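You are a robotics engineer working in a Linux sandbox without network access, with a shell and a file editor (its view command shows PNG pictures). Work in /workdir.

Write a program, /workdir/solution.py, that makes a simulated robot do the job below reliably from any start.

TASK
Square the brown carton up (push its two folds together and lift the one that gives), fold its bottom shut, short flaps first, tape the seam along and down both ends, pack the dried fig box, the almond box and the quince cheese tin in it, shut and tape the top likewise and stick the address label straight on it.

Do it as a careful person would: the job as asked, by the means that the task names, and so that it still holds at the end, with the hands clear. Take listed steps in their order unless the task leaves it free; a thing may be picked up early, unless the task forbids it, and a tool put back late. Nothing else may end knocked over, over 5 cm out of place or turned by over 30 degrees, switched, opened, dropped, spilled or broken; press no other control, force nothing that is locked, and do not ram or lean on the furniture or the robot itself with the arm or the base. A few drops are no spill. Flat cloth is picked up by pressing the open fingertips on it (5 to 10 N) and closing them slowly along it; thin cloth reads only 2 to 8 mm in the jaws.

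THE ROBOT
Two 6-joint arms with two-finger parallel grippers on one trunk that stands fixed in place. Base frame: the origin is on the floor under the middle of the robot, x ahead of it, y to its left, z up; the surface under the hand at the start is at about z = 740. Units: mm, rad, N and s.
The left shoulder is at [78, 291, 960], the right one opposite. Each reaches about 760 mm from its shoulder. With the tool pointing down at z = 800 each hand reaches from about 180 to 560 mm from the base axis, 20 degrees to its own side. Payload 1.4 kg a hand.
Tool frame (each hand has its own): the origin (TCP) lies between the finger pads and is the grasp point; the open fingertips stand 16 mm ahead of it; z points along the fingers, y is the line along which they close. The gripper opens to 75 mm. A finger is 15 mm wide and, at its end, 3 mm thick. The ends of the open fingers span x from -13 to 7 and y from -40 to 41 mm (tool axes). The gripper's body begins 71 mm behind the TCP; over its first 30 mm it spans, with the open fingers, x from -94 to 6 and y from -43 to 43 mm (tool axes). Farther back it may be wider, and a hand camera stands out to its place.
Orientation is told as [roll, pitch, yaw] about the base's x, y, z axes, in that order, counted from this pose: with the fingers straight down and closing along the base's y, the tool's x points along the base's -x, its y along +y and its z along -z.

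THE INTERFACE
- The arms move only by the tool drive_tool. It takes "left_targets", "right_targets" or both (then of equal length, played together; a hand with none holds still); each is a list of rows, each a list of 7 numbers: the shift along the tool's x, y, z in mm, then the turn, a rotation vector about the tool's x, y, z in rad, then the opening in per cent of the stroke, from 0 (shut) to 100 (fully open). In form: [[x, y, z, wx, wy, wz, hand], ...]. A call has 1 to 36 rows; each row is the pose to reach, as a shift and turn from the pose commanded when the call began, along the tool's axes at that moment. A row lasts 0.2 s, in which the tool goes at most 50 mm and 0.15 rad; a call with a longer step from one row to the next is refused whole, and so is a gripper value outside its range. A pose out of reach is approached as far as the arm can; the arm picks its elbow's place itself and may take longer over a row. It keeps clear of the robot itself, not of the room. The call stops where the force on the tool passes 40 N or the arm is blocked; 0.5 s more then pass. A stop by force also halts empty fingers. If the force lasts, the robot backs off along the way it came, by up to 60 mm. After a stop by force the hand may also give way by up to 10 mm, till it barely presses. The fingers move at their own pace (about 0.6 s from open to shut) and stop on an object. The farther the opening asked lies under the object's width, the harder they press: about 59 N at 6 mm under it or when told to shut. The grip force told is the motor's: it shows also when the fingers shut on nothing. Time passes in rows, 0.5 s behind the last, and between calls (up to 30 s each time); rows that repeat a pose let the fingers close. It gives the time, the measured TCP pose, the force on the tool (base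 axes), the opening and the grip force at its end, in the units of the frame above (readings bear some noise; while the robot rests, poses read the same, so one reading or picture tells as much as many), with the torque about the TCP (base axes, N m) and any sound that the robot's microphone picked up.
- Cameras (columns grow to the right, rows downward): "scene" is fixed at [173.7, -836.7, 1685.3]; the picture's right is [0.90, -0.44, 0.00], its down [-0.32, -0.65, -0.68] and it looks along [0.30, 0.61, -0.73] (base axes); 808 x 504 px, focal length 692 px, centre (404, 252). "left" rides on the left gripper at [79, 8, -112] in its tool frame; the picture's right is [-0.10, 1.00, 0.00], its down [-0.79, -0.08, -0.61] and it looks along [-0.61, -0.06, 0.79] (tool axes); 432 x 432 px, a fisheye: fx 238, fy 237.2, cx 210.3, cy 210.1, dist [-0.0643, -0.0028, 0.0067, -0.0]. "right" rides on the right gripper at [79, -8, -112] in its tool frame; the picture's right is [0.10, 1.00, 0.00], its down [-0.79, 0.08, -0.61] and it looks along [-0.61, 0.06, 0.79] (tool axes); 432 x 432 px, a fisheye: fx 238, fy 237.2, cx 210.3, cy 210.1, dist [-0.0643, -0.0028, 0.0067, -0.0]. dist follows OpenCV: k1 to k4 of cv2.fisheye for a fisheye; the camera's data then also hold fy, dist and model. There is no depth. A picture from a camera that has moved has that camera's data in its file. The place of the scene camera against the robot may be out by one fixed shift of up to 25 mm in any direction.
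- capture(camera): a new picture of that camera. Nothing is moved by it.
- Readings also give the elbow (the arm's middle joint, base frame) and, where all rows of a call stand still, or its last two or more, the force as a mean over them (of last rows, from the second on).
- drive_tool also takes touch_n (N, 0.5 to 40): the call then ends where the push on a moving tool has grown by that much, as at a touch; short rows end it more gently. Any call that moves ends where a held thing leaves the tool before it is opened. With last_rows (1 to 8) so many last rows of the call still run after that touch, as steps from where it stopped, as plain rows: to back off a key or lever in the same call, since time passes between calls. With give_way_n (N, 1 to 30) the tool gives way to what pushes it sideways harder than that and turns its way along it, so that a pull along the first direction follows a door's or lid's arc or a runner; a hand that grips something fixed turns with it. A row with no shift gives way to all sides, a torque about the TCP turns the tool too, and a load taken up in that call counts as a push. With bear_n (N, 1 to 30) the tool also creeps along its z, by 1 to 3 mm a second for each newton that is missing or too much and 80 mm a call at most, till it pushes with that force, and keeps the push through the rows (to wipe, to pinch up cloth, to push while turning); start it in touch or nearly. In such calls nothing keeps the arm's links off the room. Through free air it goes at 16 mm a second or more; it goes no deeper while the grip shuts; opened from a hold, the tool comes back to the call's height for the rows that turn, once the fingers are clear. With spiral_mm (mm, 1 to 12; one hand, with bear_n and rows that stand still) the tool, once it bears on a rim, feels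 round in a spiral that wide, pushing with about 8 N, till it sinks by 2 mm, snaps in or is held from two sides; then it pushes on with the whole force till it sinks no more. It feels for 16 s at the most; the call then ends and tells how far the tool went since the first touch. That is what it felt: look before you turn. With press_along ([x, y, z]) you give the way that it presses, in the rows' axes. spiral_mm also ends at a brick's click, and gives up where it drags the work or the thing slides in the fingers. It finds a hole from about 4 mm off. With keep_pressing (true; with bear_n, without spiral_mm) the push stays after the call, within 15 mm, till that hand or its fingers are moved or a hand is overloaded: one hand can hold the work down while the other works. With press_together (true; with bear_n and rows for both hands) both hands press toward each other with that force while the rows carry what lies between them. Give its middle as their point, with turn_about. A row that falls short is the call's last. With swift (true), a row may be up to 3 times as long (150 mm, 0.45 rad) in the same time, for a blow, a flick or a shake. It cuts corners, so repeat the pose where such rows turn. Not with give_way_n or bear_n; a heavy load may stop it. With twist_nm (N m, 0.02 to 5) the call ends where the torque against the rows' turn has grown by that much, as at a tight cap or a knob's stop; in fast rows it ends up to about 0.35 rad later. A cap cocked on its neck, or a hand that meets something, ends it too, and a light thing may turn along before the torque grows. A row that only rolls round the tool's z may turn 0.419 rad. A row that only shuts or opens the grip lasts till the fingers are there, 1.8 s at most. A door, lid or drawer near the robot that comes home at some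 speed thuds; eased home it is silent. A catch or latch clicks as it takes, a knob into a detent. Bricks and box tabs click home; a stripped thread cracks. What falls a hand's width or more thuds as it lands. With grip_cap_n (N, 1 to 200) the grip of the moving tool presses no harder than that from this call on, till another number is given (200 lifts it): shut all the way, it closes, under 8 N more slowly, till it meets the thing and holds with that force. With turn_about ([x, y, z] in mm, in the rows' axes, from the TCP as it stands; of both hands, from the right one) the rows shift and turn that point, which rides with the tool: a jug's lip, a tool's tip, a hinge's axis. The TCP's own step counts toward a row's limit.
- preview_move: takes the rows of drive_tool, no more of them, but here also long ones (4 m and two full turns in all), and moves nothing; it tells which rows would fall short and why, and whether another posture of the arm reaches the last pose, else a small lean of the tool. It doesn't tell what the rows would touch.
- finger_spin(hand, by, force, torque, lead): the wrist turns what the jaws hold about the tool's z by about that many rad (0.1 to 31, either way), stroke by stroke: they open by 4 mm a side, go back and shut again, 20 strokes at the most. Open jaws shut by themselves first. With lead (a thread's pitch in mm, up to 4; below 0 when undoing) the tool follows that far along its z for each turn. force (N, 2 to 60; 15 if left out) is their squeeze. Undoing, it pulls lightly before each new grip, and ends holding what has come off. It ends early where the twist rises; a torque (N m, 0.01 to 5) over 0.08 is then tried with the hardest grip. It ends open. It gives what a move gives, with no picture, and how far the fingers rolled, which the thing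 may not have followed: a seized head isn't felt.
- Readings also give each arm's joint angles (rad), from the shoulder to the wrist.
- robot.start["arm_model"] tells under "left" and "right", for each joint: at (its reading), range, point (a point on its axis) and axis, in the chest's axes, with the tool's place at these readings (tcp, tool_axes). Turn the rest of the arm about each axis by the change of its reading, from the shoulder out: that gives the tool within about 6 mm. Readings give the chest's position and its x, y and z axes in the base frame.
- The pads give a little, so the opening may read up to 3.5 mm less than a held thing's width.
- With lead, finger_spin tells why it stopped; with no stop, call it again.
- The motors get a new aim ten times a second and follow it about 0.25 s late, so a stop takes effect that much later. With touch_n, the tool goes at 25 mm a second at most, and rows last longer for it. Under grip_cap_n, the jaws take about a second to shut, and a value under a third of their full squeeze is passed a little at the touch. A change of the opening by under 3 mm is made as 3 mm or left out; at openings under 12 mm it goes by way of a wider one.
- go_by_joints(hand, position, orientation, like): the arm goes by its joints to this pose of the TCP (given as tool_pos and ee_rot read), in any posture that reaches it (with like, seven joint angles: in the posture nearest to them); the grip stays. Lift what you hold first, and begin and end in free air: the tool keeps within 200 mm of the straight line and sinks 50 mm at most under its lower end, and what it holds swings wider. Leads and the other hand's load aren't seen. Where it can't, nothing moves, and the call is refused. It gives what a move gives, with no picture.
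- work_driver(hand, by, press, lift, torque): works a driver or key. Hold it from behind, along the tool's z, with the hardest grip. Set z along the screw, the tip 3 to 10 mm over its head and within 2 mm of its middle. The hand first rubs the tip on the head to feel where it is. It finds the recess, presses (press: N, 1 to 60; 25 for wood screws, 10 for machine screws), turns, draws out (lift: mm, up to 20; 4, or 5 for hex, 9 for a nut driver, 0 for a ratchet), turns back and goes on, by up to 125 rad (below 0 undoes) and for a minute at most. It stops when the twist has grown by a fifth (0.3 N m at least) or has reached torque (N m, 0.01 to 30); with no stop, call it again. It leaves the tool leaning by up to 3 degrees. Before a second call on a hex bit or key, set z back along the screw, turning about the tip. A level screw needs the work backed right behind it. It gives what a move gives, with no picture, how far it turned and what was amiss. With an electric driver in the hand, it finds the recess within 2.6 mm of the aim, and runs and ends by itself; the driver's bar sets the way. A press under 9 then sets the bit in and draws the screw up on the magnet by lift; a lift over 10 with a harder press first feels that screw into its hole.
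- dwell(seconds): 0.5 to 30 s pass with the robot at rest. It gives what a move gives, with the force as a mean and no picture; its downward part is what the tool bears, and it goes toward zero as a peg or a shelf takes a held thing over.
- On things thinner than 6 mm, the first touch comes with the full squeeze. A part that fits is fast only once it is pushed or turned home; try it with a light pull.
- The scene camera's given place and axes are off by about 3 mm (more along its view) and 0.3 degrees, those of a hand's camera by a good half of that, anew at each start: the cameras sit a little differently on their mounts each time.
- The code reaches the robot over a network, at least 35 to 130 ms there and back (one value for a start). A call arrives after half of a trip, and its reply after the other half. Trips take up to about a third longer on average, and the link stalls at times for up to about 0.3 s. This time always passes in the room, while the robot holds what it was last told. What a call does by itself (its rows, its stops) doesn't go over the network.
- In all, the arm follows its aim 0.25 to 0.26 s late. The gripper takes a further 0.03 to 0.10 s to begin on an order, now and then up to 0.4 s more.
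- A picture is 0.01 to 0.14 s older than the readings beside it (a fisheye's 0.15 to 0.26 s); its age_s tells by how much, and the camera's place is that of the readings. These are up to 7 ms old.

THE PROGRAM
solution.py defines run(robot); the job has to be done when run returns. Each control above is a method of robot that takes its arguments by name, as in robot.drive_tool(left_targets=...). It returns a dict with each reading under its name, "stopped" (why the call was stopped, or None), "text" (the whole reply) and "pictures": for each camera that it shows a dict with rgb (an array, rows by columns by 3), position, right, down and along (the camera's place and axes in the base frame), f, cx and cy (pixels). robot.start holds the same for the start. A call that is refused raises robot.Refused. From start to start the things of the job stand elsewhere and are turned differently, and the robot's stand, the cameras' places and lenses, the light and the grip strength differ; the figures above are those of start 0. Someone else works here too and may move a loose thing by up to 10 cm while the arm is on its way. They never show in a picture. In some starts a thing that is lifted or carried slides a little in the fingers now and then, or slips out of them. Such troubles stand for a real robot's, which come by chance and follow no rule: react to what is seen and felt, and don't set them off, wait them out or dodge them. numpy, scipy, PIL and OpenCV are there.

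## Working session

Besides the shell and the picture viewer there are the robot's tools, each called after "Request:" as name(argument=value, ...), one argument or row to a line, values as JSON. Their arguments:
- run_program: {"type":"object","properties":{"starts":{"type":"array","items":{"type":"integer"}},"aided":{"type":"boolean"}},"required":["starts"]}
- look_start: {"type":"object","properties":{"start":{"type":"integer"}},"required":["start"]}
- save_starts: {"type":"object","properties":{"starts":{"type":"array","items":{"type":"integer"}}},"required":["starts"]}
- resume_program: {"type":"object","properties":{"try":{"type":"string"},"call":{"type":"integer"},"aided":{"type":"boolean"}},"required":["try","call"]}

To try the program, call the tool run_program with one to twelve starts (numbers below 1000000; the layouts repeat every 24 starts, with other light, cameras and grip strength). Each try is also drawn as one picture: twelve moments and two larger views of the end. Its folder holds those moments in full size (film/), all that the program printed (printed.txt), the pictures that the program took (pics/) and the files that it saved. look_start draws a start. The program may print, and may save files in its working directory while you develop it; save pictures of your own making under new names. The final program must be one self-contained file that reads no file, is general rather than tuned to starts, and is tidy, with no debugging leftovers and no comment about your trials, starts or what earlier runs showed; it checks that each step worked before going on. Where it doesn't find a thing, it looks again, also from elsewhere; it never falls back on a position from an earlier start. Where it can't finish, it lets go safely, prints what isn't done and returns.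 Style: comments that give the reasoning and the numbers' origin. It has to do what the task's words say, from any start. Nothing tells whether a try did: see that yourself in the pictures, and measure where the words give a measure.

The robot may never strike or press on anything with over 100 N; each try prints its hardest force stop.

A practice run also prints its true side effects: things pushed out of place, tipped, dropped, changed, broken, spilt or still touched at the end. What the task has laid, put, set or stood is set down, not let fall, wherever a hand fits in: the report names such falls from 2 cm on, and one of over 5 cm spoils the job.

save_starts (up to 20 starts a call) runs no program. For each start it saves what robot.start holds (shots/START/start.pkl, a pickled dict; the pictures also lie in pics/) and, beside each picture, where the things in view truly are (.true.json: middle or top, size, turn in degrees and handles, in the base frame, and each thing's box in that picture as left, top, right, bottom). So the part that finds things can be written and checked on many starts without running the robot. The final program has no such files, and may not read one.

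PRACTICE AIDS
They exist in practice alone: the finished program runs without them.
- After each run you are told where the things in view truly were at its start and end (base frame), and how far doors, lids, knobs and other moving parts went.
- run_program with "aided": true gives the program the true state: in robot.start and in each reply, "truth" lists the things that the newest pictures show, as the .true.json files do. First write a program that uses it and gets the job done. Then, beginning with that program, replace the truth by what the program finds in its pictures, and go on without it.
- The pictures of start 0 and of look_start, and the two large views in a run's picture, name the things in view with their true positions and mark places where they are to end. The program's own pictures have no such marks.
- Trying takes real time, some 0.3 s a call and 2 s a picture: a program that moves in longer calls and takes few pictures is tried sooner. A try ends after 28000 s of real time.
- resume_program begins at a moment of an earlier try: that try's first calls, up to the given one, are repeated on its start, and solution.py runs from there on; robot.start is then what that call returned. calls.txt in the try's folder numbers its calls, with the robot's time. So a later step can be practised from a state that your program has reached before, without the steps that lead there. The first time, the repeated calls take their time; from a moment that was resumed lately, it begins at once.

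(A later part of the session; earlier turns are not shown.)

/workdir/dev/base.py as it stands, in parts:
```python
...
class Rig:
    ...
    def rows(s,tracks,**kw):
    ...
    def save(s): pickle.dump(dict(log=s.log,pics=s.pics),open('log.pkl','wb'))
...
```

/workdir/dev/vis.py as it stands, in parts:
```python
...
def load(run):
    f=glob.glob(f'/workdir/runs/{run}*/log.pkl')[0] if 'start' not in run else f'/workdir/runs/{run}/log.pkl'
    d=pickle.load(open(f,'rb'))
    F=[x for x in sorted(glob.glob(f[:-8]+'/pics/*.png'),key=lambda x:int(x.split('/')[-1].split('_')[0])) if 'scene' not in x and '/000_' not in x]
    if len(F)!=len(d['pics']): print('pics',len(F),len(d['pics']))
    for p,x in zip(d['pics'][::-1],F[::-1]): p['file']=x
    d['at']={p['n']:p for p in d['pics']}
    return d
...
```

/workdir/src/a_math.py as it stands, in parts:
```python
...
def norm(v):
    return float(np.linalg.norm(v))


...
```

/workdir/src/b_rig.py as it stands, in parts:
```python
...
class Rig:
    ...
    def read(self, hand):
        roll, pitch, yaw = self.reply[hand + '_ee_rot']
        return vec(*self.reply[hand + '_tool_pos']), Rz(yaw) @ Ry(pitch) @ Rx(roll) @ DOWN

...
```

```bash
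cd /workdir; sed -n '/^def taped/,$p' src/i_tape.py; python3 - <<'E'
import glob,json,numpy as np
F=sorted(glob.glob('runs/093_start249/pics/*.json'),key=lambda x:int(x.split('/')[-1].split('_')[0]))
for f in F[40:]:
    j=json.load(open(f))
    if 'position' in j: print(f.split('/')[-1][:-5],np.round(j['position']).astype(int),np.round(j['along'],1),end=' | ')
E
```

```text
def taped(rig, tail):
    """Whether tape lies on both flaps all along the seam and `tail` mm down each end.

    Its hue lies 0.5 to 2 from that of the card beside it, and still 0.07 where glare on the lid turns it pink. Bare
    card differs by under 0.05 on the evenly lit lid, and by under 0.2 on the walls.
    """
    if UP not in look(rig, 'right').taped:
        return False
    spots = [(t, 0) for t in range(-96, 97, 12)] + [(end * END, -z) for end in (-1, 1) for z in range(15, tail + 1, 5)]
    covered, limits = np.zeros((2, len(spots)), bool), [0.25 if z else 0.055 for _, z in spots]
    for hand, end in (('right', -1), ('left', 1), ('left', 0)):
        if not covered.all():
            middle, S = seam(rig.carton)
            rig.rest(OTHER[hand])
            picture = view(rig, hand, middle + S[0] * end * 80, vec(end, 1 - abs(end), 0.9) @ S, 260)
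            middle, S = seam(refit(picture, rig.carton).carton)
            points = middle + np.array(spots) @ S[::2]
            hue = cv2.GaussianBlur(np.dstack([picture.redness, picture.yellowness]), (0, 0), 1.2)
            at = lambda off: hue[picture.pixels(picture.project(points + off * S[1]))]
            facing = np.array([t * end > (-75 if z == 0 else 0) for t, z in spots]) & picture.shows(points)
            covered |= [facing & (np.hypot(*(at(off) - (at(52) + at(-52)) / 2).T) > limits) for off in (-8, 8)]
    return covered.all()


def seal(rig, place):
    """Tapes the seam, with a second strip over the first where that has not held all the way."""
    for tail in (50, 35, 35, 35):
        tape(rig, place)
        lay_down(rig)
        if taped(rig, tail):
            return
    raise GiveUp('the tape does not stick')
255_left [ 258  -52 1181] [ 0.2 -0.1 -1. ] | 259_left [ 320   44 1100] [ 0.7 -0.2 -0.7] | 267_left [ 327  164 1119] [ 0.5 -0.4 -0.7] | 272_left [ 260  -54 1181] [ 0.2 -0.1 -1. ] | 277_left [ 371  146 1023] [-0. -1. -0.] | 287_left [ 321  154 1117] [ 0.5 -0.4 -0.7] | 291_left [515 175 936] [ 0.1 -0.9  0.5] | 304_left [ 319  156 1122] [ 0.6 -0.4 -0.7] | 309_left [ 252  -63 1182] [ 0.2 -0.1 -1. ] | 314_right [ 256 -113 1117] [ 0.8  0.1 -0.6] | 328_right [ 300 -331 1117] [ 0.4  0.4 -0.8] | 333_right [ 239 -114 1190] [ 0.3  0.3 -0.9] | 339_right [ 450 -612  934] [-0.6 -0.3 -0.7] | 347_left [ 446  111 1059] [-0.  -1.  -0.3] | 353_right [ 364 -294  970] [0.7 0.1 0.7] | 400_right [ 436 -620  910] [-0.6 -0.3 -0.7] | 407_right [ 298 -328 1117] [ 0.4  0.4 -0.8] | 412_right [ 389 -378 1078] [ 0.2  0.5 -0.8] | 417_left [ 442  181 1106] [ 0.2 -0.5 -0.8] | 424_right [ 401 -390  888] [0.  1.  0.2] | 438_right [ 340 -260 1066] [ 0.6  0.4 -0.7] | 444_right [ 422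 -298  815] [0.1 0.9 0.3] | 459_right [ 309 -305 1044] [ 0.4  0.4 -0.8] | 464_left [391 162 952] [-0.1 -1.  -0. ] | 474_left [ 292  267 1045] [ 0.3 -0.4 -0.8] | 478_left [333 254 983] [ 0.3 -0.1 -0.9] | 485_left [ 391  -34 1122] [ 0.2  0.3 -0.9] | 486_left [ 391  -34 1122] [ 0.2  0.3 -0.9] | 497_left [ 392  -34 1102] [ 0.2  0.3 -0.9] | 500_left [ 294  270 1047] [ 0.3 -0.4 -0.8] | 503_left [352 364 982] [ 0.3 -0.  -0.9] | 509_left [ 393  -33 1110] [ 0.2  0.3 -0.9] | 510_left [ 393  -33 1110] [ 0.2  0.3 -0.9] | 519_left [ 394  -40 1079] [ 0.2  0.3 -0.9] | 522_left [ 297  269 1045] [ 0.3 -0.4 -0.8] | 526_left [417 260 949] [-0.3 -1.   0. ] | 536_left [ 331  138 1043] [ 0.5 -0.4 -0.7] | 540_right [ 321 -411  984] [ 0.4 -0.1 -0.9] | 547_right [ 418  -43 1120] [ 0.3 -0.3 -0.9] | 548_right [ 418  -43 1120] [ 0.3 -0.3 -0.9] | 556_right [ 424  -46 1093] [ 0.3 -0.3 -0.9] | 559_right [ 312 -348 1042] [ 0.4  0.4 -0.8] | 563_right [ 485 -323 1041] [-0.1  0.8 -0.6] | 577_right [ 308 -345 1044] [ 0.4  0.4 -0.8] | 582_right [ 245 -127 1116] [ 0.3  0.3 -0.9] | 586_right [ 334 -225 1033] [ 0.7  0.1 -0.7] | 595_right [ 306 -346 1043] [ 0.4  0.4 -0.8] | 600_right [ 244 -128 1116] [ 0.3  0.3 -0.9] | 605_left [ 429  114 1042] [ 0.1 -0.8 -0.6] | 618_left [ 326  144 1045] [ 0.5 -0.4 -0.7] | 624_left [ 258  -77 1109] [ 0.2 -0.1 -1. ] | 628_left [ 322   11 1031] [ 0.6 -0.1 -0.8] | 635_left [ 324  140 1044] [ 0.5 -0.4 -0.7] | 640_left [ 258  -80 1108] [ 0.2 -0.1 -1. ] | 644_left [523 166 876] [ 0.  -0.9  0.4] | 656_left [ 326  140 1043] [ 0.5 -0.4 -0.7] | 661_left [ 257  -79 1106] [ 0.2 -0.1 -1. ] | 666_right [ 269 -130 1043] [ 0.8  0.1 -0.6] | 680_right [ 310 -346 1041] [ 0.4  0.4 -0.8] | 685_right [ 247 -127 1116] [ 0.3  0.3 -0.9] | 690_right [ 427 -624  947] [-0.6 -0.3 -0.8] | 698_left [ 458   75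 1000] [-0.  -0.9 -0.4] | 704_right [ 364 -312  911] [0.7 0.1 0.7] | 751_right [ 420 -621  917] [-0.5 -0.3 -0.8] | 758_right [ 307 -346 1043] [ 0.4  0.4 -0.8] | 762_right [ 395 -388 1006] [ 0.2  0.5 -0.8] | 767_left [ 448  168 1030] [ 0.2 -0.5 -0.8] | 771_left [515 298 999] [ 0.3 -0.3 -0.9] | 785_right [ 483 -270 1134] [ 0.   0.2 -1. ] | 786_right [ 483 -270 1134] [ 0.   0.2 -1. ] | 810_right [ 418 -227 1052] [ 0.4  0.2 -0.9] | 814_right [ 252 -708  937] [ 0.6  0.3 -0.7] | 820_right [ 472 -471  907] [ 0.6  0.4 -0.7] | 825_right [ 463 -480  926] [ 0.6  0.4 -0.7] | 
```

```bash
cd /workdir; cat > dev/verify.py <<'E'
# verify.py run starts... : per start, bottom ends, contents, top ends, label (picked by the cameras' poses)
import sys,glob,json,numpy as np
from PIL import Image,ImageDraw
run=sys.argv[1]; rows=[]
for s in sys.argv[2:]:
    F=sorted(glob.glob(f'/workdir/runs/{run}_start{s}/pics/*.json'),key=lambda x:int(x.split('/')[-1].split('_')[0]))
    P=[(f[:-4]+'png',np.array(j['position']),np.array(j['along'])) for f in F for j in [json.load(open(f))] if 'position' in j and 'scene' not in f]
    near=lambda p,q,r:np.linalg.norm(p-q)<r
    ends=[i for i in range(len(P)-1) if 'right' in P[i][0] and 'left' in P[i+1][0] and P[i][1][1]<-300 and P[i][2][1]>.3 and P[i+1][1][1]>90 and P[i+1][2][1]<-.3 and P[i+1][2][2]<-.55 and P[i][2][2]<-.55 and P[i+1][1][0]>370 and P[i][1][0]>340]
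    bot=[i for i in ends if P[i][1][2]>1045]; top=[i for i in ends if P[i][1][2]<=1045]
    ins=[i for i in range(len(P)) if 'right' in P[i][0] and near(P[i][1],(422,-45,1100),60) and P[i][2][2]<-.8]
    lab=[i for i in range(len(P)) if 'right' in P[i][0] and near(P[i][1],(418,-227,1052),60)]
    pick=[bot[-1],bot[-1]+1,ins[-1],top[-1],top[-1]+1,lab[-1]]
    print(s,'strips',len(bot),len(top))
    row=Image.new('RGB',(6*270,250))
    for k,i in enumerate(pick):
        im=Image.open(P[i][0]).convert('RGB').crop((75,20,345,270)); ImageDraw.Draw(im).text((3,3),s+' '+P[i][0].split('/')[-1][:-4],fill=(255,255,0)); row.paste(im,(270*k,0))
    rows.append(row)
W=Image.new('RGB',(6*270,250*len(rows)))
for k,r in enumerate(rows): W.paste(r,(0,250*k))
W.save('/workdir/v/s.png')
E
python3 dev/verify.py 093 240 241 242 243 244 245; cp v/s.png v/s1.png; python3 dev/verify.py 093 246 247 248 249 149 163; cp v/s.png v/s2.png
```

```text
246 strips 1 1
247 strips 1 1
248 strips 1 1
249 strips 1 1
149 strips 2 1Traceback (most recent call last):
  File "/workdir/dev/verify.py", line 13, in <module>
    pick=[bot[-1],bot[-1]+1,ins[-1],top[-1],top[-1]+1,lab[-1]]
          ~~~^^^^
IndexError: list index out of range
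Traceback (most recent call last):
  File "/workdir/dev/verify.py", line 13, in <module>
    pick=[bot[-1],bot[-1]+1,ins[-1],top[-1],top[-1]+1,lab[-1]]
          ~~~^^^^
IndexError: list index out of range
```

View /workdir/v/s1.png

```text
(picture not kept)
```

View /workdir/v/s2.png

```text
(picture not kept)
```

```bash
cd /workdir; python3 - <<'E'
import glob,json,numpy as np
for s in (240,163,149):
    F=sorted(glob.glob(f'runs/093_start{s}/pics/*.json'),key=lambda x:int(x.split('/')[-1].split('_')[0]))
    P=[(f.split('/')[-1][:-5],np.array(j['position']),np.array(j['along'])) for f in F for j in [json.load(open(f))] if 'position' in j and 'scene' not in f]
    print(s)
    for i in range(30,len(P)-1):
        if 'right' in P[i][0] and 'left' in P[i+1][0] and P[i][1][1]<-250 and P[i][2][2]<-.3 and P[i+1][2][2]<-.3: print('  ',*[f"{p[0]} {p[1].round()} {p[2].round(1)}" for p in P[i:i+2]])
E
```

```text
240
   446_right [ 413. -326. 1147.] [ 0.   0.3 -1. ] 451_left [ 448.  182. 1103.] [ 0.2 -0.5 -0.8]
   730_right [ 424. -606.  948.] [-0.5 -0.4 -0.8] 738_left [462.  72. 994.] [-0.  -0.9 -0.4]
   802_right [ 411. -405. 1006.] [ 0.2  0.6 -0.8] 807_left [ 450.  167. 1032.] [ 0.2 -0.5 -0.8]
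163
   436_right [ 444. -335. 1148.] [ 0.   0.3 -1. ] 442_left [ 433.  178. 1103.] [ 0.2 -0.5 -0.8]
   727_right [ 438. -621.  951.] [-0.5 -0.4 -0.8] 736_left [ 453.   72. 1000.] [ 0.  -0.9 -0.3]
   799_right [ 448. -340. 1074.] [ 0.   0.3 -1. ] 804_left [ 435.  174. 1032.] [ 0.2 -0.5 -0.8]
149
   438_right [ 439. -327. 1145.] [-0.   0.3 -1. ] 443_left [ 427.  181. 1100.] [ 0.3 -0.5 -0.8]
   722_right [ 459. -596.  943.] [-0.5 -0.4 -0.8] 730_left [470.  70. 996.] [-0.1 -0.9 -0.3]
   796_right [ 451. -331. 1074.] [-0.   0.3 -1. ] 801_left [ 432.  177. 1027.] [ 0.3 -0.5 -0.8]
```

```bash
cd /workdir; rm v/s.png v/s1.png v/s2.png; python3 - <<'E'
s=open('dev/verify.py').read()
a=s.index("    ends=["); b=s.index("    ins=[")
s=s[:a]+"""    ends=[i for i in range(30,len(P)-1) if 'right' in P[i][0] and 'left' in P[i+1][0] and P[i][1][1]<-250 and P[i][2][1]>.1 and P[i+1][1][1]>130 and P[i+1][2][1]<-.3 and P[i+1][2][2]<-.55 and P[i][2][2]<-.55 and P[i+1][1][0]>390 and P[i][1][0]>345]
    bot=[i for i in ends if P[i+1][1][2]>1070]; top=[i for i in ends if P[i+1][1][2]<=1070]
"""+s[b:]
open('dev/verify.py','w').write(s)
E
python3 dev/verify.py 093 240 241 242 243 244 245 && mv v/s.png v/s1.png; python3 dev/verify.py 093 246 247 248 249 149 163 && mv v/s.png v/s2.png
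```

```text
240 strips 1 1
241 strips 1 1
242 strips 1 1
243 strips 1 1
244 strips 1 1
245 strips 1 1
246 strips 1 1
247 strips 1 1
248 strips 1 1
249 strips 1 1
149 strips 1 1
163 strips 1 1
```

View /workdir/v/s1.png

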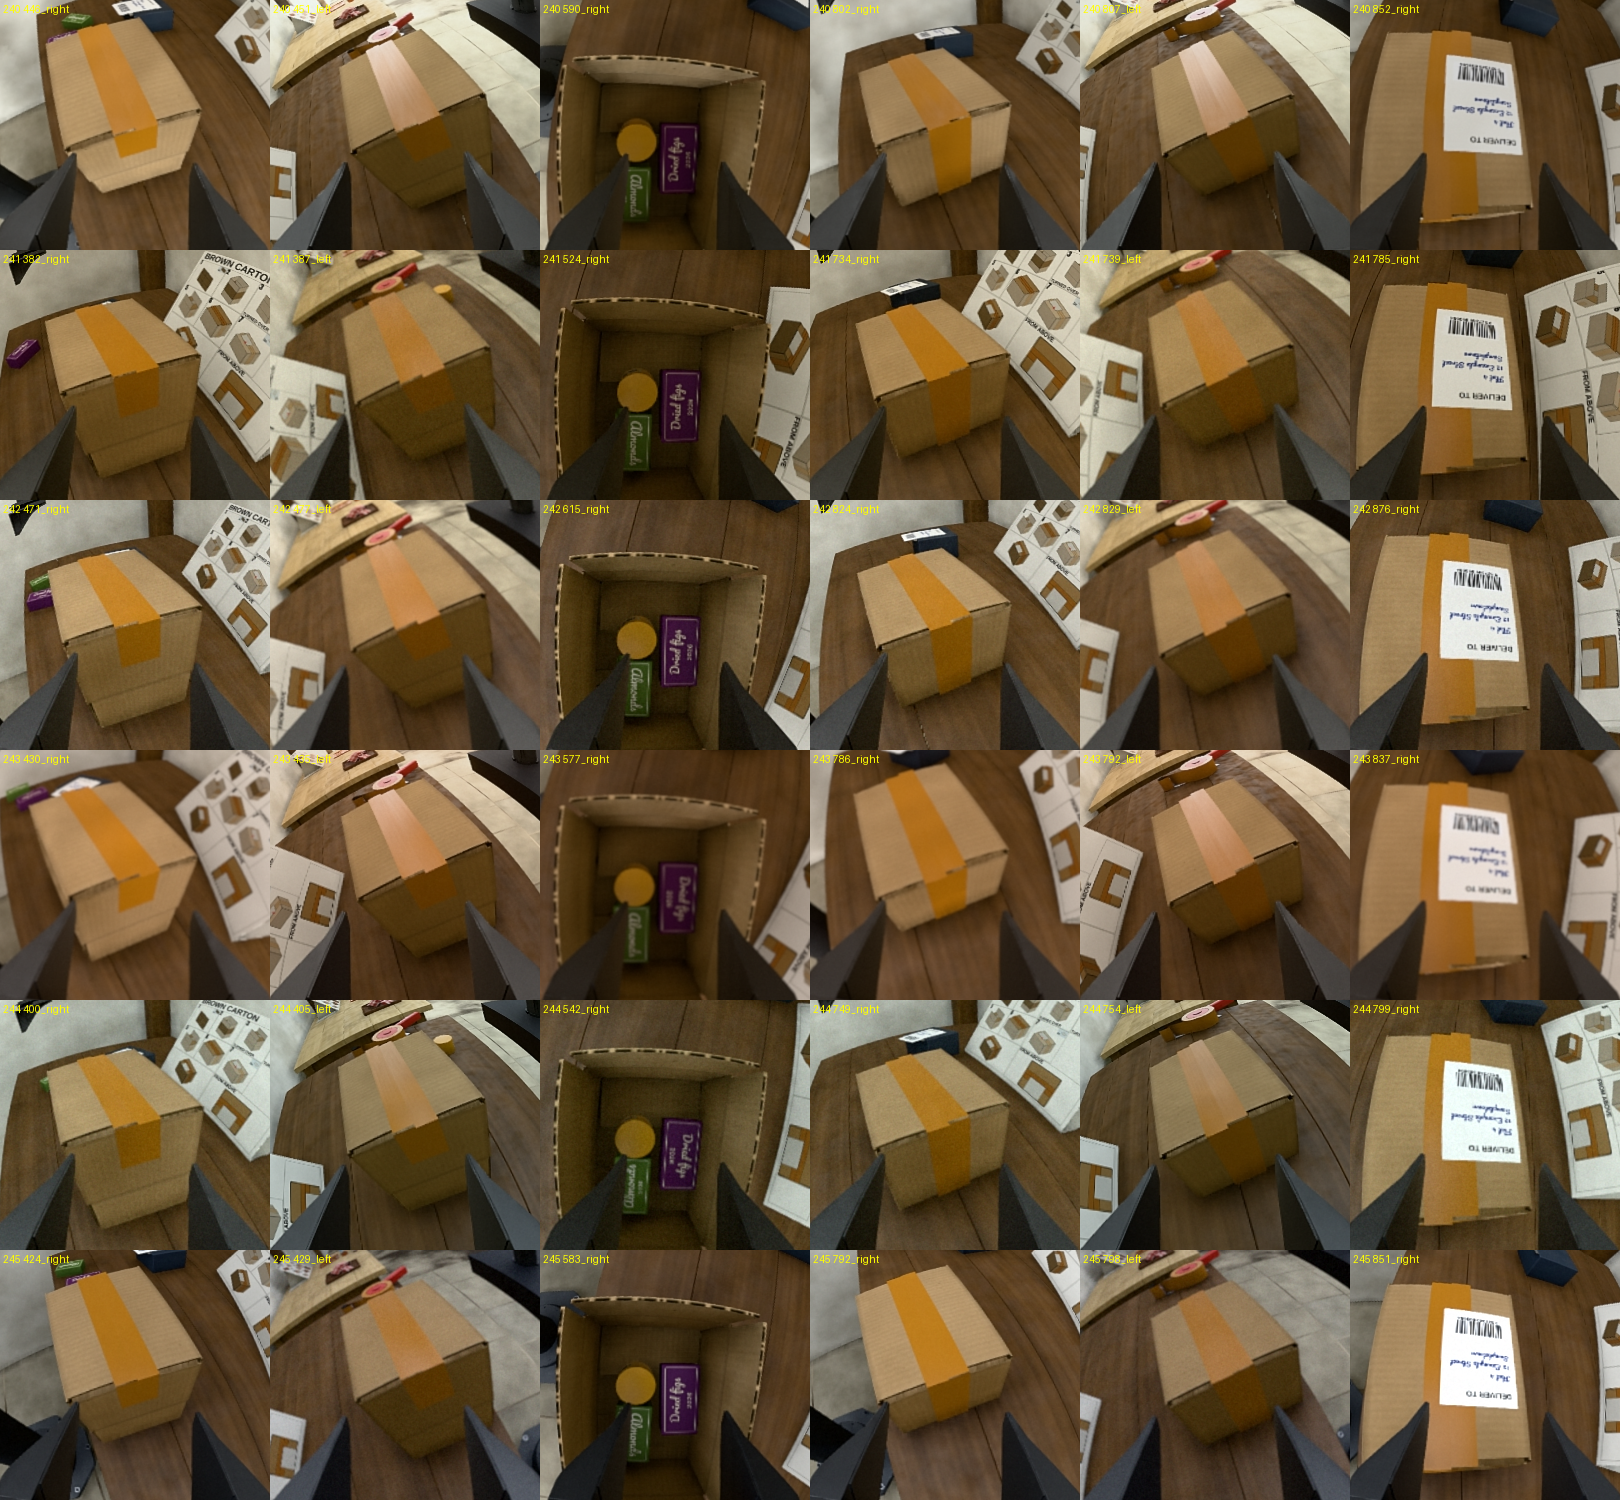

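View /workdir/v/s2.png

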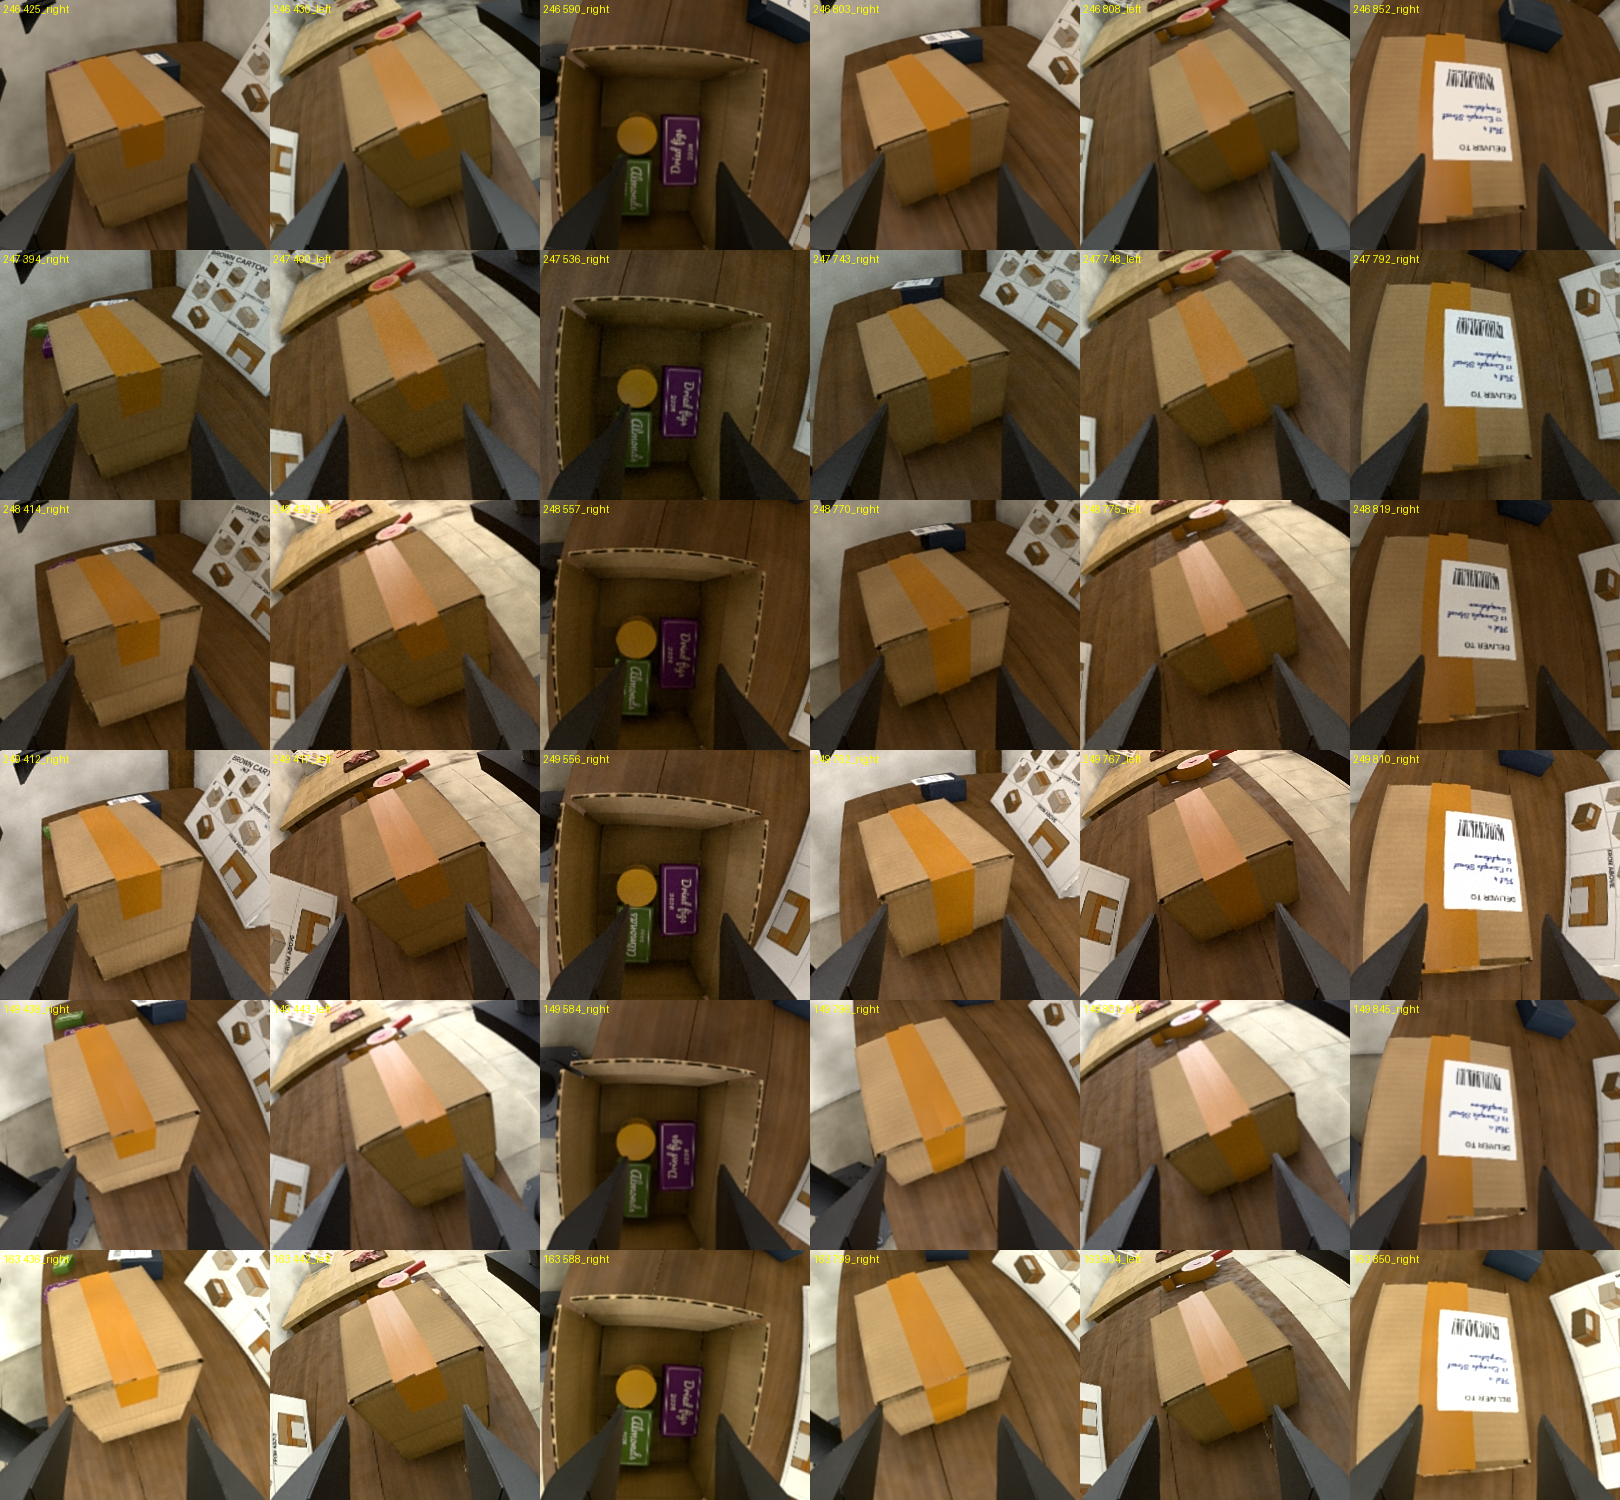

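```bash
cd /workdir; cmp solution.py old/final_093.py && echo same
```

```text
same
```

Request:
run_program(
  starts=[250,251,252,253,254,255,256,257,258,260,261,262],
  aided=false,
)

```text
start 250: the program ran to its end; ended at 1727 s after 770 calls; force stops 0; side effects: none; picture: runs/094_start250/film.png
truly, at the start (base frame, mm): brown carton middle [355.0, -99.0, 742.0], turned -84.0 degrees; dried fig box middle [484.0, 162.0, 758.0], turned -32.0 degrees; brown carton inside top [306.0, -104.0, 818.0], turned -84.0 degrees; almond box middle [384.0, 282.0, 757.0], turned -125.0 degrees; quince cheese tin middle [351.0, -393.0, 762.0], turned -100.0 degrees; address label middle [611.0, 134.0, 815.0], turned -95.0 degrees; brown carton left bottom flap middle [262.0, -78.0, 748.0], turned to 0.0 degrees (shut 90.0, open 0.0); brown carton front bottom flap middle [262.0, -109.0, 742.0], turned to 0.0 degrees (shut 90.0, open 0.0); brown carton left wall middle [352.0, -69.0, 748.0], turned to 2.0 degrees (shut 90.0, open 0.0); brown carton back bottom flap middle [277.0, -258.0, 751.0], turned to 0.0 degrees (shut 90.0, open 0.0); brown carton back wall middle [370.0, -248.0, 751.0], turned to 178.0 degrees (shut 90.0, open 0.0); brown carton right bottom flap middle [284.0, -287.0, 744.0], turned to -0.0 degrees (shut 90.0, open 0.0); brown carton left top flap middle [441.0, -60.0, 748.0], turned to 0.0 degrees (shut 90.0, open 0.0); brown carton right wall middle [373.0, -278.0, 744.0], turned to 2.0 degrees (shut 90.0, open 0.0); brown carton front top flap middle [448.0, -89.0, 742.0], turned to 0.0 degrees (shut 90.0, open 0.0); brown carton back top flap middle [464.0, -238.0, 751.0], turned to 0.0 degrees (shut 90.0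, open 0.0)
truly, at the end (base frame, mm): brown carton middle [537.0, -101.0, 797.0], turned -86.0 degrees; address label middle [492.0, -107.0, 855.0], turned -177.0 degrees; brown carton right top flap middle [464.0, -177.0, 848.0], turned to 92.4 degrees (shut 90.0, open 0.0); brown carton right wall middle [467.0, -215.0, 797.0], turned to 87.4 degrees (shut 90.0, open 0.0); brown carton back top flap middle [423.0, -114.0, 853.0], turned to 90.2 degrees (shut 90.0, open 0.0); brown carton back wall middle [384.0, -117.0, 797.0], turned to 92.6 degrees (shut 90.0, open 0.0); brown carton front top flap middle [499.0, -103.0, 853.0], turned to 90.2 degrees (shut 90.0, open 0.0); red tape gun middle [569.0, -456.0, 769.0], turned 3.0 degrees; brown carton left wall middle [454.0, -2.0, 797.0], turned to 87.4 degrees (shut 90.0, open 0.0); label feeder middle [637.0, 131.0, 777.0], turned -95.0 degrees
truly, parts that move: brown carton left bottom flap turns from 90 (shut) to 0 (open) degrees: 0 at the start, -0.1 to 147.5 on the way, 89.7 at the end; brown carton front bottom flap turns from 90 (shut) to 0 (open) degrees: 0 at the start, -1.5 to 90.4 on the way, 90 at the end; brown carton left wall turns from 90 (shut) to 0 (open) degrees: 2 at the start, 2 to 135 on the way, 87.4 at the end; brown carton back bottom flap turns from 90 (shut) to 0 (open) degrees: 0 at the start, -15.4 to 90.4 on the way, 90 at the end; brown carton back wall turns from 90 (shut) to 0 (open) degrees: 178 at the start, 45 to 178 on the way, 92.6 at the end; brown carton right bottom flap turns from 90 (shut) to 0 (open) degrees: -0 at the start, -0.1 to 153.7 on the way, 89.7 at the end; brown carton left top flap turns from 90 (shut) to 0 (open) degrees: 0 at the start, -0.1 to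 152 on the way, 92.2 at the end; brown carton right wall turns from 90 (shut) to 0 (open) degrees: 2 at the start, 2 to 135 on the way, 87.4 at the end
The parcel is packed, taped and labelled.

start 251: the program ran to its end; ended at 1723 s after 791 calls; force stops 0; side effects: none; picture: runs/094_start251/film.png
truly, at the start (base frame, mm): brown carton middle [448.0, 6.0, 742.0], turned -83.0 degrees; dried fig box middle [432.0, 224.0, 758.0], turned 21.0 degrees; brown carton inside top [399.0, 0.0, 818.0], turned -83.0 degrees; almond box middle [370.0, 332.0, 757.0], turned 104.0 degrees; quince cheese tin middle [314.0, -281.0, 762.0], turned -98.0 degrees; address label middle [599.0, 269.0, 815.0], turned -92.0 degrees; brown carton back bottom flap middle [373.0, -154.0, 751.0], turned to 0.0 degrees (shut 90.0, open 0.0); brown carton right bottom flap middle [380.0, -184.0, 744.0], turned to -0.0 degrees (shut 90.0, open 0.0); brown carton front bottom flap middle [355.0, -5.0, 742.0], turned to 0.0 degrees (shut 90.0, open 0.0); brown carton left bottom flap middle [355.0, 25.0, 748.0], turned to 0.0 degrees (shut 90.0, open 0.0); brown carton back wall middle [466.0, -143.0, 751.0], turned to 178.0 degrees (shut 90.0, open 0.0); brown carton right wall middle [469.0, -173.0, 744.0], turned to 2.0 degrees (shut 90.0, open 0.0); brown carton left wall middle [445.0, 36.0, 748.0], turned to 2.0 degrees (shut 90.0, open 0.0); brown carton back top flap middle [559.0, -132.0, 751.0], turned to 0.0 degrees (shut 90.0, open 0.0); brown carton right top flap middle [559.0, -163.0, 744.0], turned to -0.0 degrees (shut 90.0, open 0.0); brown carton front top flap middle [541.0, 17.0, 742.0], turned to 0.0 degrees (shut 90.0, open 0.0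)
truly, at the end (base frame, mm): brown carton middle [541.0, -107.0, 797.0], turned -87.0 degrees; address label middle [495.0, -106.0, 855.0], turned -178.0 degrees; brown carton right top flap middle [466.0, -183.0, 848.0], turned to 92.4 degrees (shut 90.0, open 0.0); brown carton right wall middle [470.0, -221.0, 797.0], turned to 87.5 degrees (shut 90.0, open 0.0); brown carton back top flap middle [426.0, -119.0, 853.0], turned to 90.2 degrees (shut 90.0, open 0.0); brown carton back wall middle [388.0, -121.0, 797.0], turned to 92.5 degrees (shut 90.0, open 0.0); red tape gun middle [502.0, -369.0, 769.0], turned 1.0 degrees; brown carton front top flap middle [503.0, -109.0, 853.0], turned to 90.2 degrees (shut 90.0, open 0.0); brown carton left top flap middle [462.0, -45.0, 847.0], turned to 93.9 degrees (shut 90.0, open 0.0); label feeder middle [625.0, 268.0, 777.0], turned -92.0 degrees; brown carton left wall middle [459.0, -7.0, 797.0], turned to 87.5 degrees (shut 90.0, open 0.0)
truly, parts that move: brown carton back bottom flap turns from 90 (shut) to 0 (open) degrees: 0 at the start, -13.9 to 90.4 on the way, 90 at the end; brown carton right bottom flap turns from 90 (shut) to 0 (open) degrees: -0 at the start, -0 to 155.2 on the way, 89.7 at the end; brown carton front bottom flap turns from 90 (shut) to 0 (open) degrees: 0 at the start, -1.9 to 90.4 on the way, 90 at the end; brown carton left bottom flap turns from 90 (shut) to 0 (open) degrees: 0 at the start, -0.1 to 152.6 on the way, 89.7 at the end; brown carton back wall turns from 90 (shut) to 0 (open) degrees: 178 at the start, 45.9 to 178 on the way, 92.5 at the end; brown carton right wall turns from 90 (shut) to 0 (open) degrees: 2 at the start, 2 to 134.1 on the way, 87.5 at the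 end; brown carton left wall turns from 90 (shut) to 0 (open) degrees: 2 at the start, 2 to 134.1 on the way, 87.5 at the end; brown carton back top flap turns from 90 (shut) to 0 (open) degrees: 0 at the start, -0.2 to 90.4 on the way, 90.2 at the end
The parcel is packed, taped and labelled.

start 252: the program ran to its end; ended at 1754 s after 783 calls; force stops 0; side effects: none; picture: runs/094_start252/film.png
truly, at the start (base frame, mm): brown carton middle [440.0, -55.0, 742.0], turned -90.0 degrees; dried fig box middle [420.0, 107.0, 758.0], turned -9.0 degrees; brown carton inside top [390.0, -55.0, 818.0], turned -90.0 degrees; almond box middle [300.0, 199.0, 757.0], turned -146.0 degrees; quince cheese tin middle [335.0, -385.0, 762.0], turned -90.0 degrees; address label middle [545.0, 200.0, 815.0], turned -90.0 degrees; brown carton back bottom flap middle [346.0, -205.0, 751.0], turned to 0.0 degrees (shut 90.0, open 0.0); brown carton back wall middle [440.0, -205.0, 751.0], turned to 178.0 degrees (shut 90.0, open 0.0); brown carton front bottom flap middle [346.0, -55.0, 742.0], turned to 0.0 degrees (shut 90.0, open 0.0); brown carton left bottom flap middle [350.0, -25.0, 748.0], turned to 0.0 degrees (shut 90.0, open 0.0); brown carton back top flap middle [534.0, -205.0, 751.0], turned to 0.0 degrees (shut 90.0, open 0.0); brown carton left wall middle [440.0, -25.0, 748.0], turned to 2.0 degrees (shut 90.0, open 0.0); brown carton front top flap middle [534.0, -55.0, 742.0], turned to 0.0 degrees (shut 90.0, open 0.0); brown carton left top flap middle [530.0, -25.0, 748.0], turned to 0.0 degrees (shut 90.0, open 0.0); red tape gun middle [464.0, -466.0, 769.0], turned 10.0 degrees
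truly, at the end (base frame, mm): address label middle [503.0, -97.0, 855.0], turned -177.0 degrees; brown carton right wall middle [478.0, -207.0, 797.0], turned to 88.6 degrees (shut 90.0, open 0.0); brown carton back top flap middle [434.0, -104.0, 853.0], turned to 90.3 degrees (shut 90.0, open 0.0); brown carton back wall middle [395.0, -106.0, 797.0], turned to 91.4 degrees (shut 90.0, open 0.0); red tape gun middle [460.0, -475.0, 769.0], turned 10.0 degrees; brown carton front top flap middle [511.0, -97.0, 853.0], turned to 90.4 degrees (shut 90.0, open 0.0); label feeder middle [571.0, 200.0, 777.0], turned -90.0 degrees; brown carton left top flap middle [469.0, -31.0, 845.0], turned to 96.1 degrees (shut 90.0, open 0.0); brown carton left wall middle [466.0, 6.0, 797.0], turned to 88.6 degrees (shut 90.0, open 0.0)
truly, parts that move: brown carton back bottom flap turns from 90 (shut) to 0 (open) degrees: 0 at the start, -16.3 to 90.5 on the way, 90 at the end; brown carton back wall turns from 90 (shut) to 0 (open) degrees: 178 at the start, 45 to 178 on the way, 91.4 at the end; brown carton front bottom flap turns from 90 (shut) to 0 (open) degrees: 0 at the start, -1.4 to 90.6 on the way, 90 at the end; brown carton left bottom flap turns from 90 (shut) to 0 (open) degrees: 0 at the start, -0.7 to 159.4 on the way, 89.7 at the end; brown carton back top flap turns from 90 (shut) to 0 (open) degrees: 0 at the start, 0 to 90.5 on the way, 90.3 at the end; brown carton left wall turns from 90 (shut) to 0 (open) degrees: 2 at the start, 2 to 135 on the way, 88.6 at the end; brown carton front top flap turns from 90 (shut) to 0 (open) degrees: 0 at the start, -2 to 90.6 on the way, 90.4 at the end; brown carton left top flap turns from 90 (shut) to 0 (open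) degrees: 0 at the start, -0.1 to 158.2 on the way, 96.1 at the end
The parcel is packed, taped and labelled.

start 253: the program ran to its end; ended at 1735 s after 774 calls; force stops 0; side effects: none; picture: runs/094_start253/film.png
truly, at the start (base frame, mm): dried fig box middle [456.0, 193.0, 758.0], turned -76.0 degrees; brown carton inside top [524.0, -52.0, 818.0], turned 176.0 degrees; almond box middle [374.0, 364.0, 757.0], turned 57.0 degrees; quince cheese tin middle [321.0, -308.0, 762.0], turned -108.0 degrees; address label middle [583.0, 195.0, 815.0], turned -107.0 degrees; brown carton back wall middle [371.0, -92.0, 751.0], turned to 178.0 degrees (shut 90.0, open 0.0); brown carton right wall middle [341.0, -90.0, 744.0], turned to 2.0 degrees (shut 90.0, open 0.0); brown carton back top flap middle [365.0, -185.0, 751.0], turned to 0.0 degrees (shut 90.0, open 0.0); brown carton right top flap middle [335.0, -180.0, 744.0], turned to -0.0 degrees (shut 90.0, open 0.0); brown carton right bottom flap middle [347.0, 0.0, 744.0], turned to -0.0 degrees (shut 90.0, open 0.0); brown carton back bottom flap middle [378.0, 2.0, 751.0], turned to 0.0 degrees (shut 90.0, open 0.0); brown carton front top flap middle [515.0, -195.0, 742.0], turned to 0.0 degrees (shut 90.0, open 0.0); brown carton left wall middle [551.0, -104.0, 748.0], turned to 2.0 degrees (shut 90.0, open 0.0); brown carton left top flap middle [545.0, -193.0, 748.0], turned to 0.0 degrees (shut 90.0, open 0.0); brown carton front bottom flap middle [527.0, -8.0, 742.0], turned to 0.0 degrees (shut 90.0, open 0.0); brown carton left bottom flap middle [557.0, -14.0, 748.0], turned to 0.0 degrees (shut 90.0, open 0.0)
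truly, at the end (base frame, mm): address label middle [493.0, -102.0, 855.0], turned -178.0 degrees; brown carton right top flap middle [462.0, -176.0, 848.0], turned to 92.3 degrees (shut 90.0, open 0.0); brown carton right wall middle [465.0, -214.0, 797.0], turned to 88.1 degrees (shut 90.0, open 0.0); brown carton back top flap middle [421.0, -112.0, 853.0], turned to 90.2 degrees (shut 90.0, open 0.0); brown carton back wall middle [383.0, -113.0, 797.0], turned to 91.9 degrees (shut 90.0, open 0.0); red tape gun middle [455.0, -450.0, 769.0], turned -14.0 degrees; brown carton front top flap middle [498.0, -103.0, 853.0], turned to 90.4 degrees (shut 90.0, open 0.0); brown carton left top flap middle [458.0, -39.0, 846.0], turned to 94.9 degrees (shut 90.0, open 0.0); label feeder middle [608.0, 187.0, 777.0], turned -107.0 degrees; brown carton left wall middle [455.0, -1.0, 797.0], turned to 88.1 degrees (shut 90.0, open 0.0)
truly, parts that move: brown carton back wall turns from 90 (shut) to 0 (open) degrees: 178 at the start, 45 to 178 on the way, 91.9 at the end; brown carton right wall turns from 90 (shut) to 0 (open) degrees: 2 at the start, 2 to 135 on the way, 88.1 at the end; brown carton back top flap turns from 90 (shut) to 0 (open) degrees: 0 at the start, -1.1 to 90.4 on the way, 90.2 at the end; brown carton right top flap turns from 90 (shut) to 0 (open) degrees: -0 at the start, -0 to 152.2 on the way, 92.3 at the end; brown carton right bottom flap turns from 90 (shut) to 0 (open) degrees: -0 at the start, -0 to 155.3 on the way, 89.7 at the end; brown carton back bottom flap turns from 90 (shut) to 0 (open) degrees: 0 at the start, -14.9 to 90.5 on the way, 90 at the end; brown carton front top flap turns from 90 (shut) to 0 (open) degrees: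 0 at the start, -1.9 to 90.5 on the way, 90.4 at the end; brown carton left wall turns from 90 (shut) to 0 (open) degrees: 2 at the start, 2 to 135 on the way, 88.1 at the end
The parcel is packed, taped and labelled.

start 254: the program ran to its end; ended at 1816 s after 828 calls; force stops 0; side effects: none; picture: runs/094_start254/film.png
truly, at the start (base frame, mm): brown carton middle [452.0, 1.0, 742.0], turned -81.0 degrees; dried fig box middle [506.0, 194.0, 758.0], turned 38.0 degrees; brown carton inside top [403.0, -8.0, 818.0], turned -81.0 degrees; almond box middle [583.0, 325.0, 757.0], turned -32.0 degrees; quince cheese tin middle [422.0, -341.0, 762.0], turned -66.0 degrees; address label middle [737.0, 228.0, 815.0], turned -98.0 degrees; brown carton back bottom flap middle [384.0, -163.0, 751.0], turned to 0.0 degrees (shut 90.0, open 0.0); brown carton front bottom flap middle [359.0, -15.0, 742.0], turned to 0.0 degrees (shut 90.0, open 0.0); brown carton left bottom flap middle [358.0, 16.0, 748.0], turned to 0.0 degrees (shut 90.0, open 0.0); brown carton right bottom flap middle [393.0, -192.0, 744.0], turned to -0.0 degrees (shut 90.0, open 0.0); brown carton back wall middle [476.0, -147.0, 751.0], turned to 178.0 degrees (shut 90.0, open 0.0); brown carton left wall middle [447.0, 30.0, 748.0], turned to 2.0 degrees (shut 90.0, open 0.0); brown carton right wall middle [481.0, -177.0, 744.0], turned to 2.0 degrees (shut 90.0, open 0.0); brown carton back top flap middle [569.0, -132.0, 751.0], turned to 0.0 degrees (shut 90.0, open 0.0); brown carton front top flap middle [544.0, 16.0, 742.0], turned to 0.0 degrees (shut 90.0, open 0.0); brown carton left top flap middle [535.0, 45.0, 748.0], turned to 0.0 degrees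 (shut 90.0, open 0.0)
truly, at the end (base frame, mm): address label middle [493.0, -105.0, 855.0], turned -177.0 degrees; brown carton right wall middle [471.0, -216.0, 797.0], turned to 88.2 degrees (shut 90.0, open 0.0); brown carton back top flap middle [427.0, -113.0, 853.0], turned to 90.2 degrees (shut 90.0, open 0.0); brown carton back wall middle [389.0, -115.0, 797.0], turned to 91.8 degrees (shut 90.0, open 0.0); brown carton front top flap middle [504.0, -105.0, 853.0], turned to 90.2 degrees (shut 90.0, open 0.0); brown carton left top flap middle [463.0, -40.0, 847.0], turned to 93.7 degrees (shut 90.0, open 0.0); brown carton left wall middle [460.0, -2.0, 797.0], turned to 88.2 degrees (shut 90.0, open 0.0); red tape gun middle [644.0, -351.0, 769.0], turned 29.0 degrees
truly, parts that move: brown carton back bottom flap turns from 90 (shut) to 0 (open) degrees: 0 at the start, -14.9 to 90.5 on the way, 90 at the end; brown carton front bottom flap turns from 90 (shut) to 0 (open) degrees: 0 at the start, -2.7 to 90.4 on the way, 90 at the end; brown carton left bottom flap turns from 90 (shut) to 0 (open) degrees: 0 at the start, 0 to 150.4 on the way, 89.7 at the end; brown carton right bottom flap turns from 90 (shut) to 0 (open) degrees: -0 at the start, -0 to 155.4 on the way, 89.7 at the end; brown carton back wall turns from 90 (shut) to 0 (open) degrees: 178 at the start, 46.5 to 178 on the way, 91.8 at the end; brown carton left wall turns from 90 (shut) to 0 (open) degrees: 2 at the start, 2 to 133.5 on the way, 88.2 at the end; brown carton right wall turns from 90 (shut) to 0 (open) degrees: 2 at the start, 2 to 133.5 on the way, 88.2 at the end; brown carton back top flap turns from 90 (shut) to 0 (open) degrees: 0 at the start, -0.2 to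 90.4 on the way, 90.2 at the end
The parcel is packed, taped and labelled.

start 255: the program ran to its end; ended at 1898 s after 857 calls; force stops 0; side effects: none; picture: runs/094_start255/film.png
truly, at the start (base frame, mm): dried fig box middle [384.0, 175.0, 758.0], turned 143.0 degrees; brown carton inside top [440.0, -5.0, 818.0], turned -90.0 degrees; almond box middle [428.0, 347.0, 757.0], turned -14.0 degrees; quince cheese tin middle [385.0, -335.0, 762.0], turned -90.0 degrees; address label middle [595.0, 250.0, 815.0], turned -90.0 degrees; brown carton back bottom flap middle [396.0, -155.0, 751.0], turned to 0.0 degrees (shut 90.0, open 0.0); brown carton front bottom flap middle [396.0, -5.0, 742.0], turned to 0.0 degrees (shut 90.0, open 0.0); brown carton right bottom flap middle [400.0, -185.0, 744.0], turned to -0.0 degrees (shut 90.0, open 0.0); brown carton left bottom flap middle [400.0, 25.0, 748.0], turned to 0.0 degrees (shut 90.0, open 0.0); brown carton back wall middle [490.0, -155.0, 751.0], turned to 178.0 degrees (shut 90.0, open 0.0); brown carton right wall middle [490.0, -185.0, 744.0], turned to 2.0 degrees (shut 90.0, open 0.0); brown carton left wall middle [490.0, 25.0, 748.0], turned to 2.0 degrees (shut 90.0, open 0.0); brown carton back top flap middle [584.0, -155.0, 751.0], turned to 0.0 degrees (shut 90.0, open 0.0); label feeder middle [621.0, 250.0, 777.0], turned -90.0 degrees; brown carton right top flap middle [580.0, -185.0, 744.0], turned to -0.0 degrees (shut 90.0, open 0.0); brown carton front top flap middle [584.0, -5.0, 742.0], turned to 0.0 degrees (shut 90.0, open 0.0)
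truly, at the end (base frame, mm): brown carton middle [523.0, -101.0, 797.0], turned -87.0 degrees; address label middle [479.0, -104.0, 855.0], turned -176.0 degrees; brown carton right top flap middle [449.0, -177.0, 848.0], turned to 91.9 degrees (shut 90.0, open 0.0); brown carton right wall middle [453.0, -215.0, 797.0], turned to 87.4 degrees (shut 90.0, open 0.0); brown carton back top flap middle [409.0, -114.0, 853.0], turned to 90.1 degrees (shut 90.0, open 0.0); brown carton back wall middle [370.0, -116.0, 797.0], turned to 92.6 degrees (shut 90.0, open 0.0); brown carton front top flap middle [485.0, -103.0, 853.0], turned to 90.2 degrees (shut 90.0, open 0.0); red tape gun middle [511.0, -419.0, 769.0], turned 9.0 degrees; brown carton left top flap middle [445.0, -40.0, 847.0], turned to 93.0 degrees (shut 90.0, open 0.0); label feeder middle [621.0, 250.0, 777.0], turned -90.0 degrees; brown carton left wall middle [441.0, -2.0, 797.0], turned to 87.4 degrees (shut 90.0, open 0.0)
truly, parts that move: brown carton back bottom flap turns from 90 (shut) to 0 (open) degrees: 0 at the start, -16.1 to 90.4 on the way, 90 at the end; brown carton front bottom flap turns from 90 (shut) to 0 (open) degrees: 0 at the start, -2 to 90.4 on the way, 90 at the end; brown carton right bottom flap turns from 90 (shut) to 0 (open) degrees: -0 at the start, -0 to 152.1 on the way, 89.7 at the end; brown carton left bottom flap turns from 90 (shut) to 0 (open) degrees: 0 at the start, 0 to 153.6 on the way, 89.7 at the end; brown carton back wall turns from 90 (shut) to 0 (open) degrees: 178 at the start, 46.3 to 178 on the way, 92.6 at the end; brown carton right wall turns from 90 (shut) to 0 (open) degrees: 2 at the start, 2 to 133.7 on the way, 87.4 at the end; brown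 carton left wall turns from 90 (shut) to 0 (open) degrees: 2 at the start, 2 to 133.7 on the way, 87.4 at the end; brown carton back top flap turns from 90 (shut) to 0 (open) degrees: 0 at the start, -0.5 to 90.4 on the way, 90.1 at the end
The parcel is packed, taped and labelled.

start 256: the program ran to its end; ended at 1789 s after 794 calls; force stops 0; side effects: none; picture: runs/094_start256/film.png
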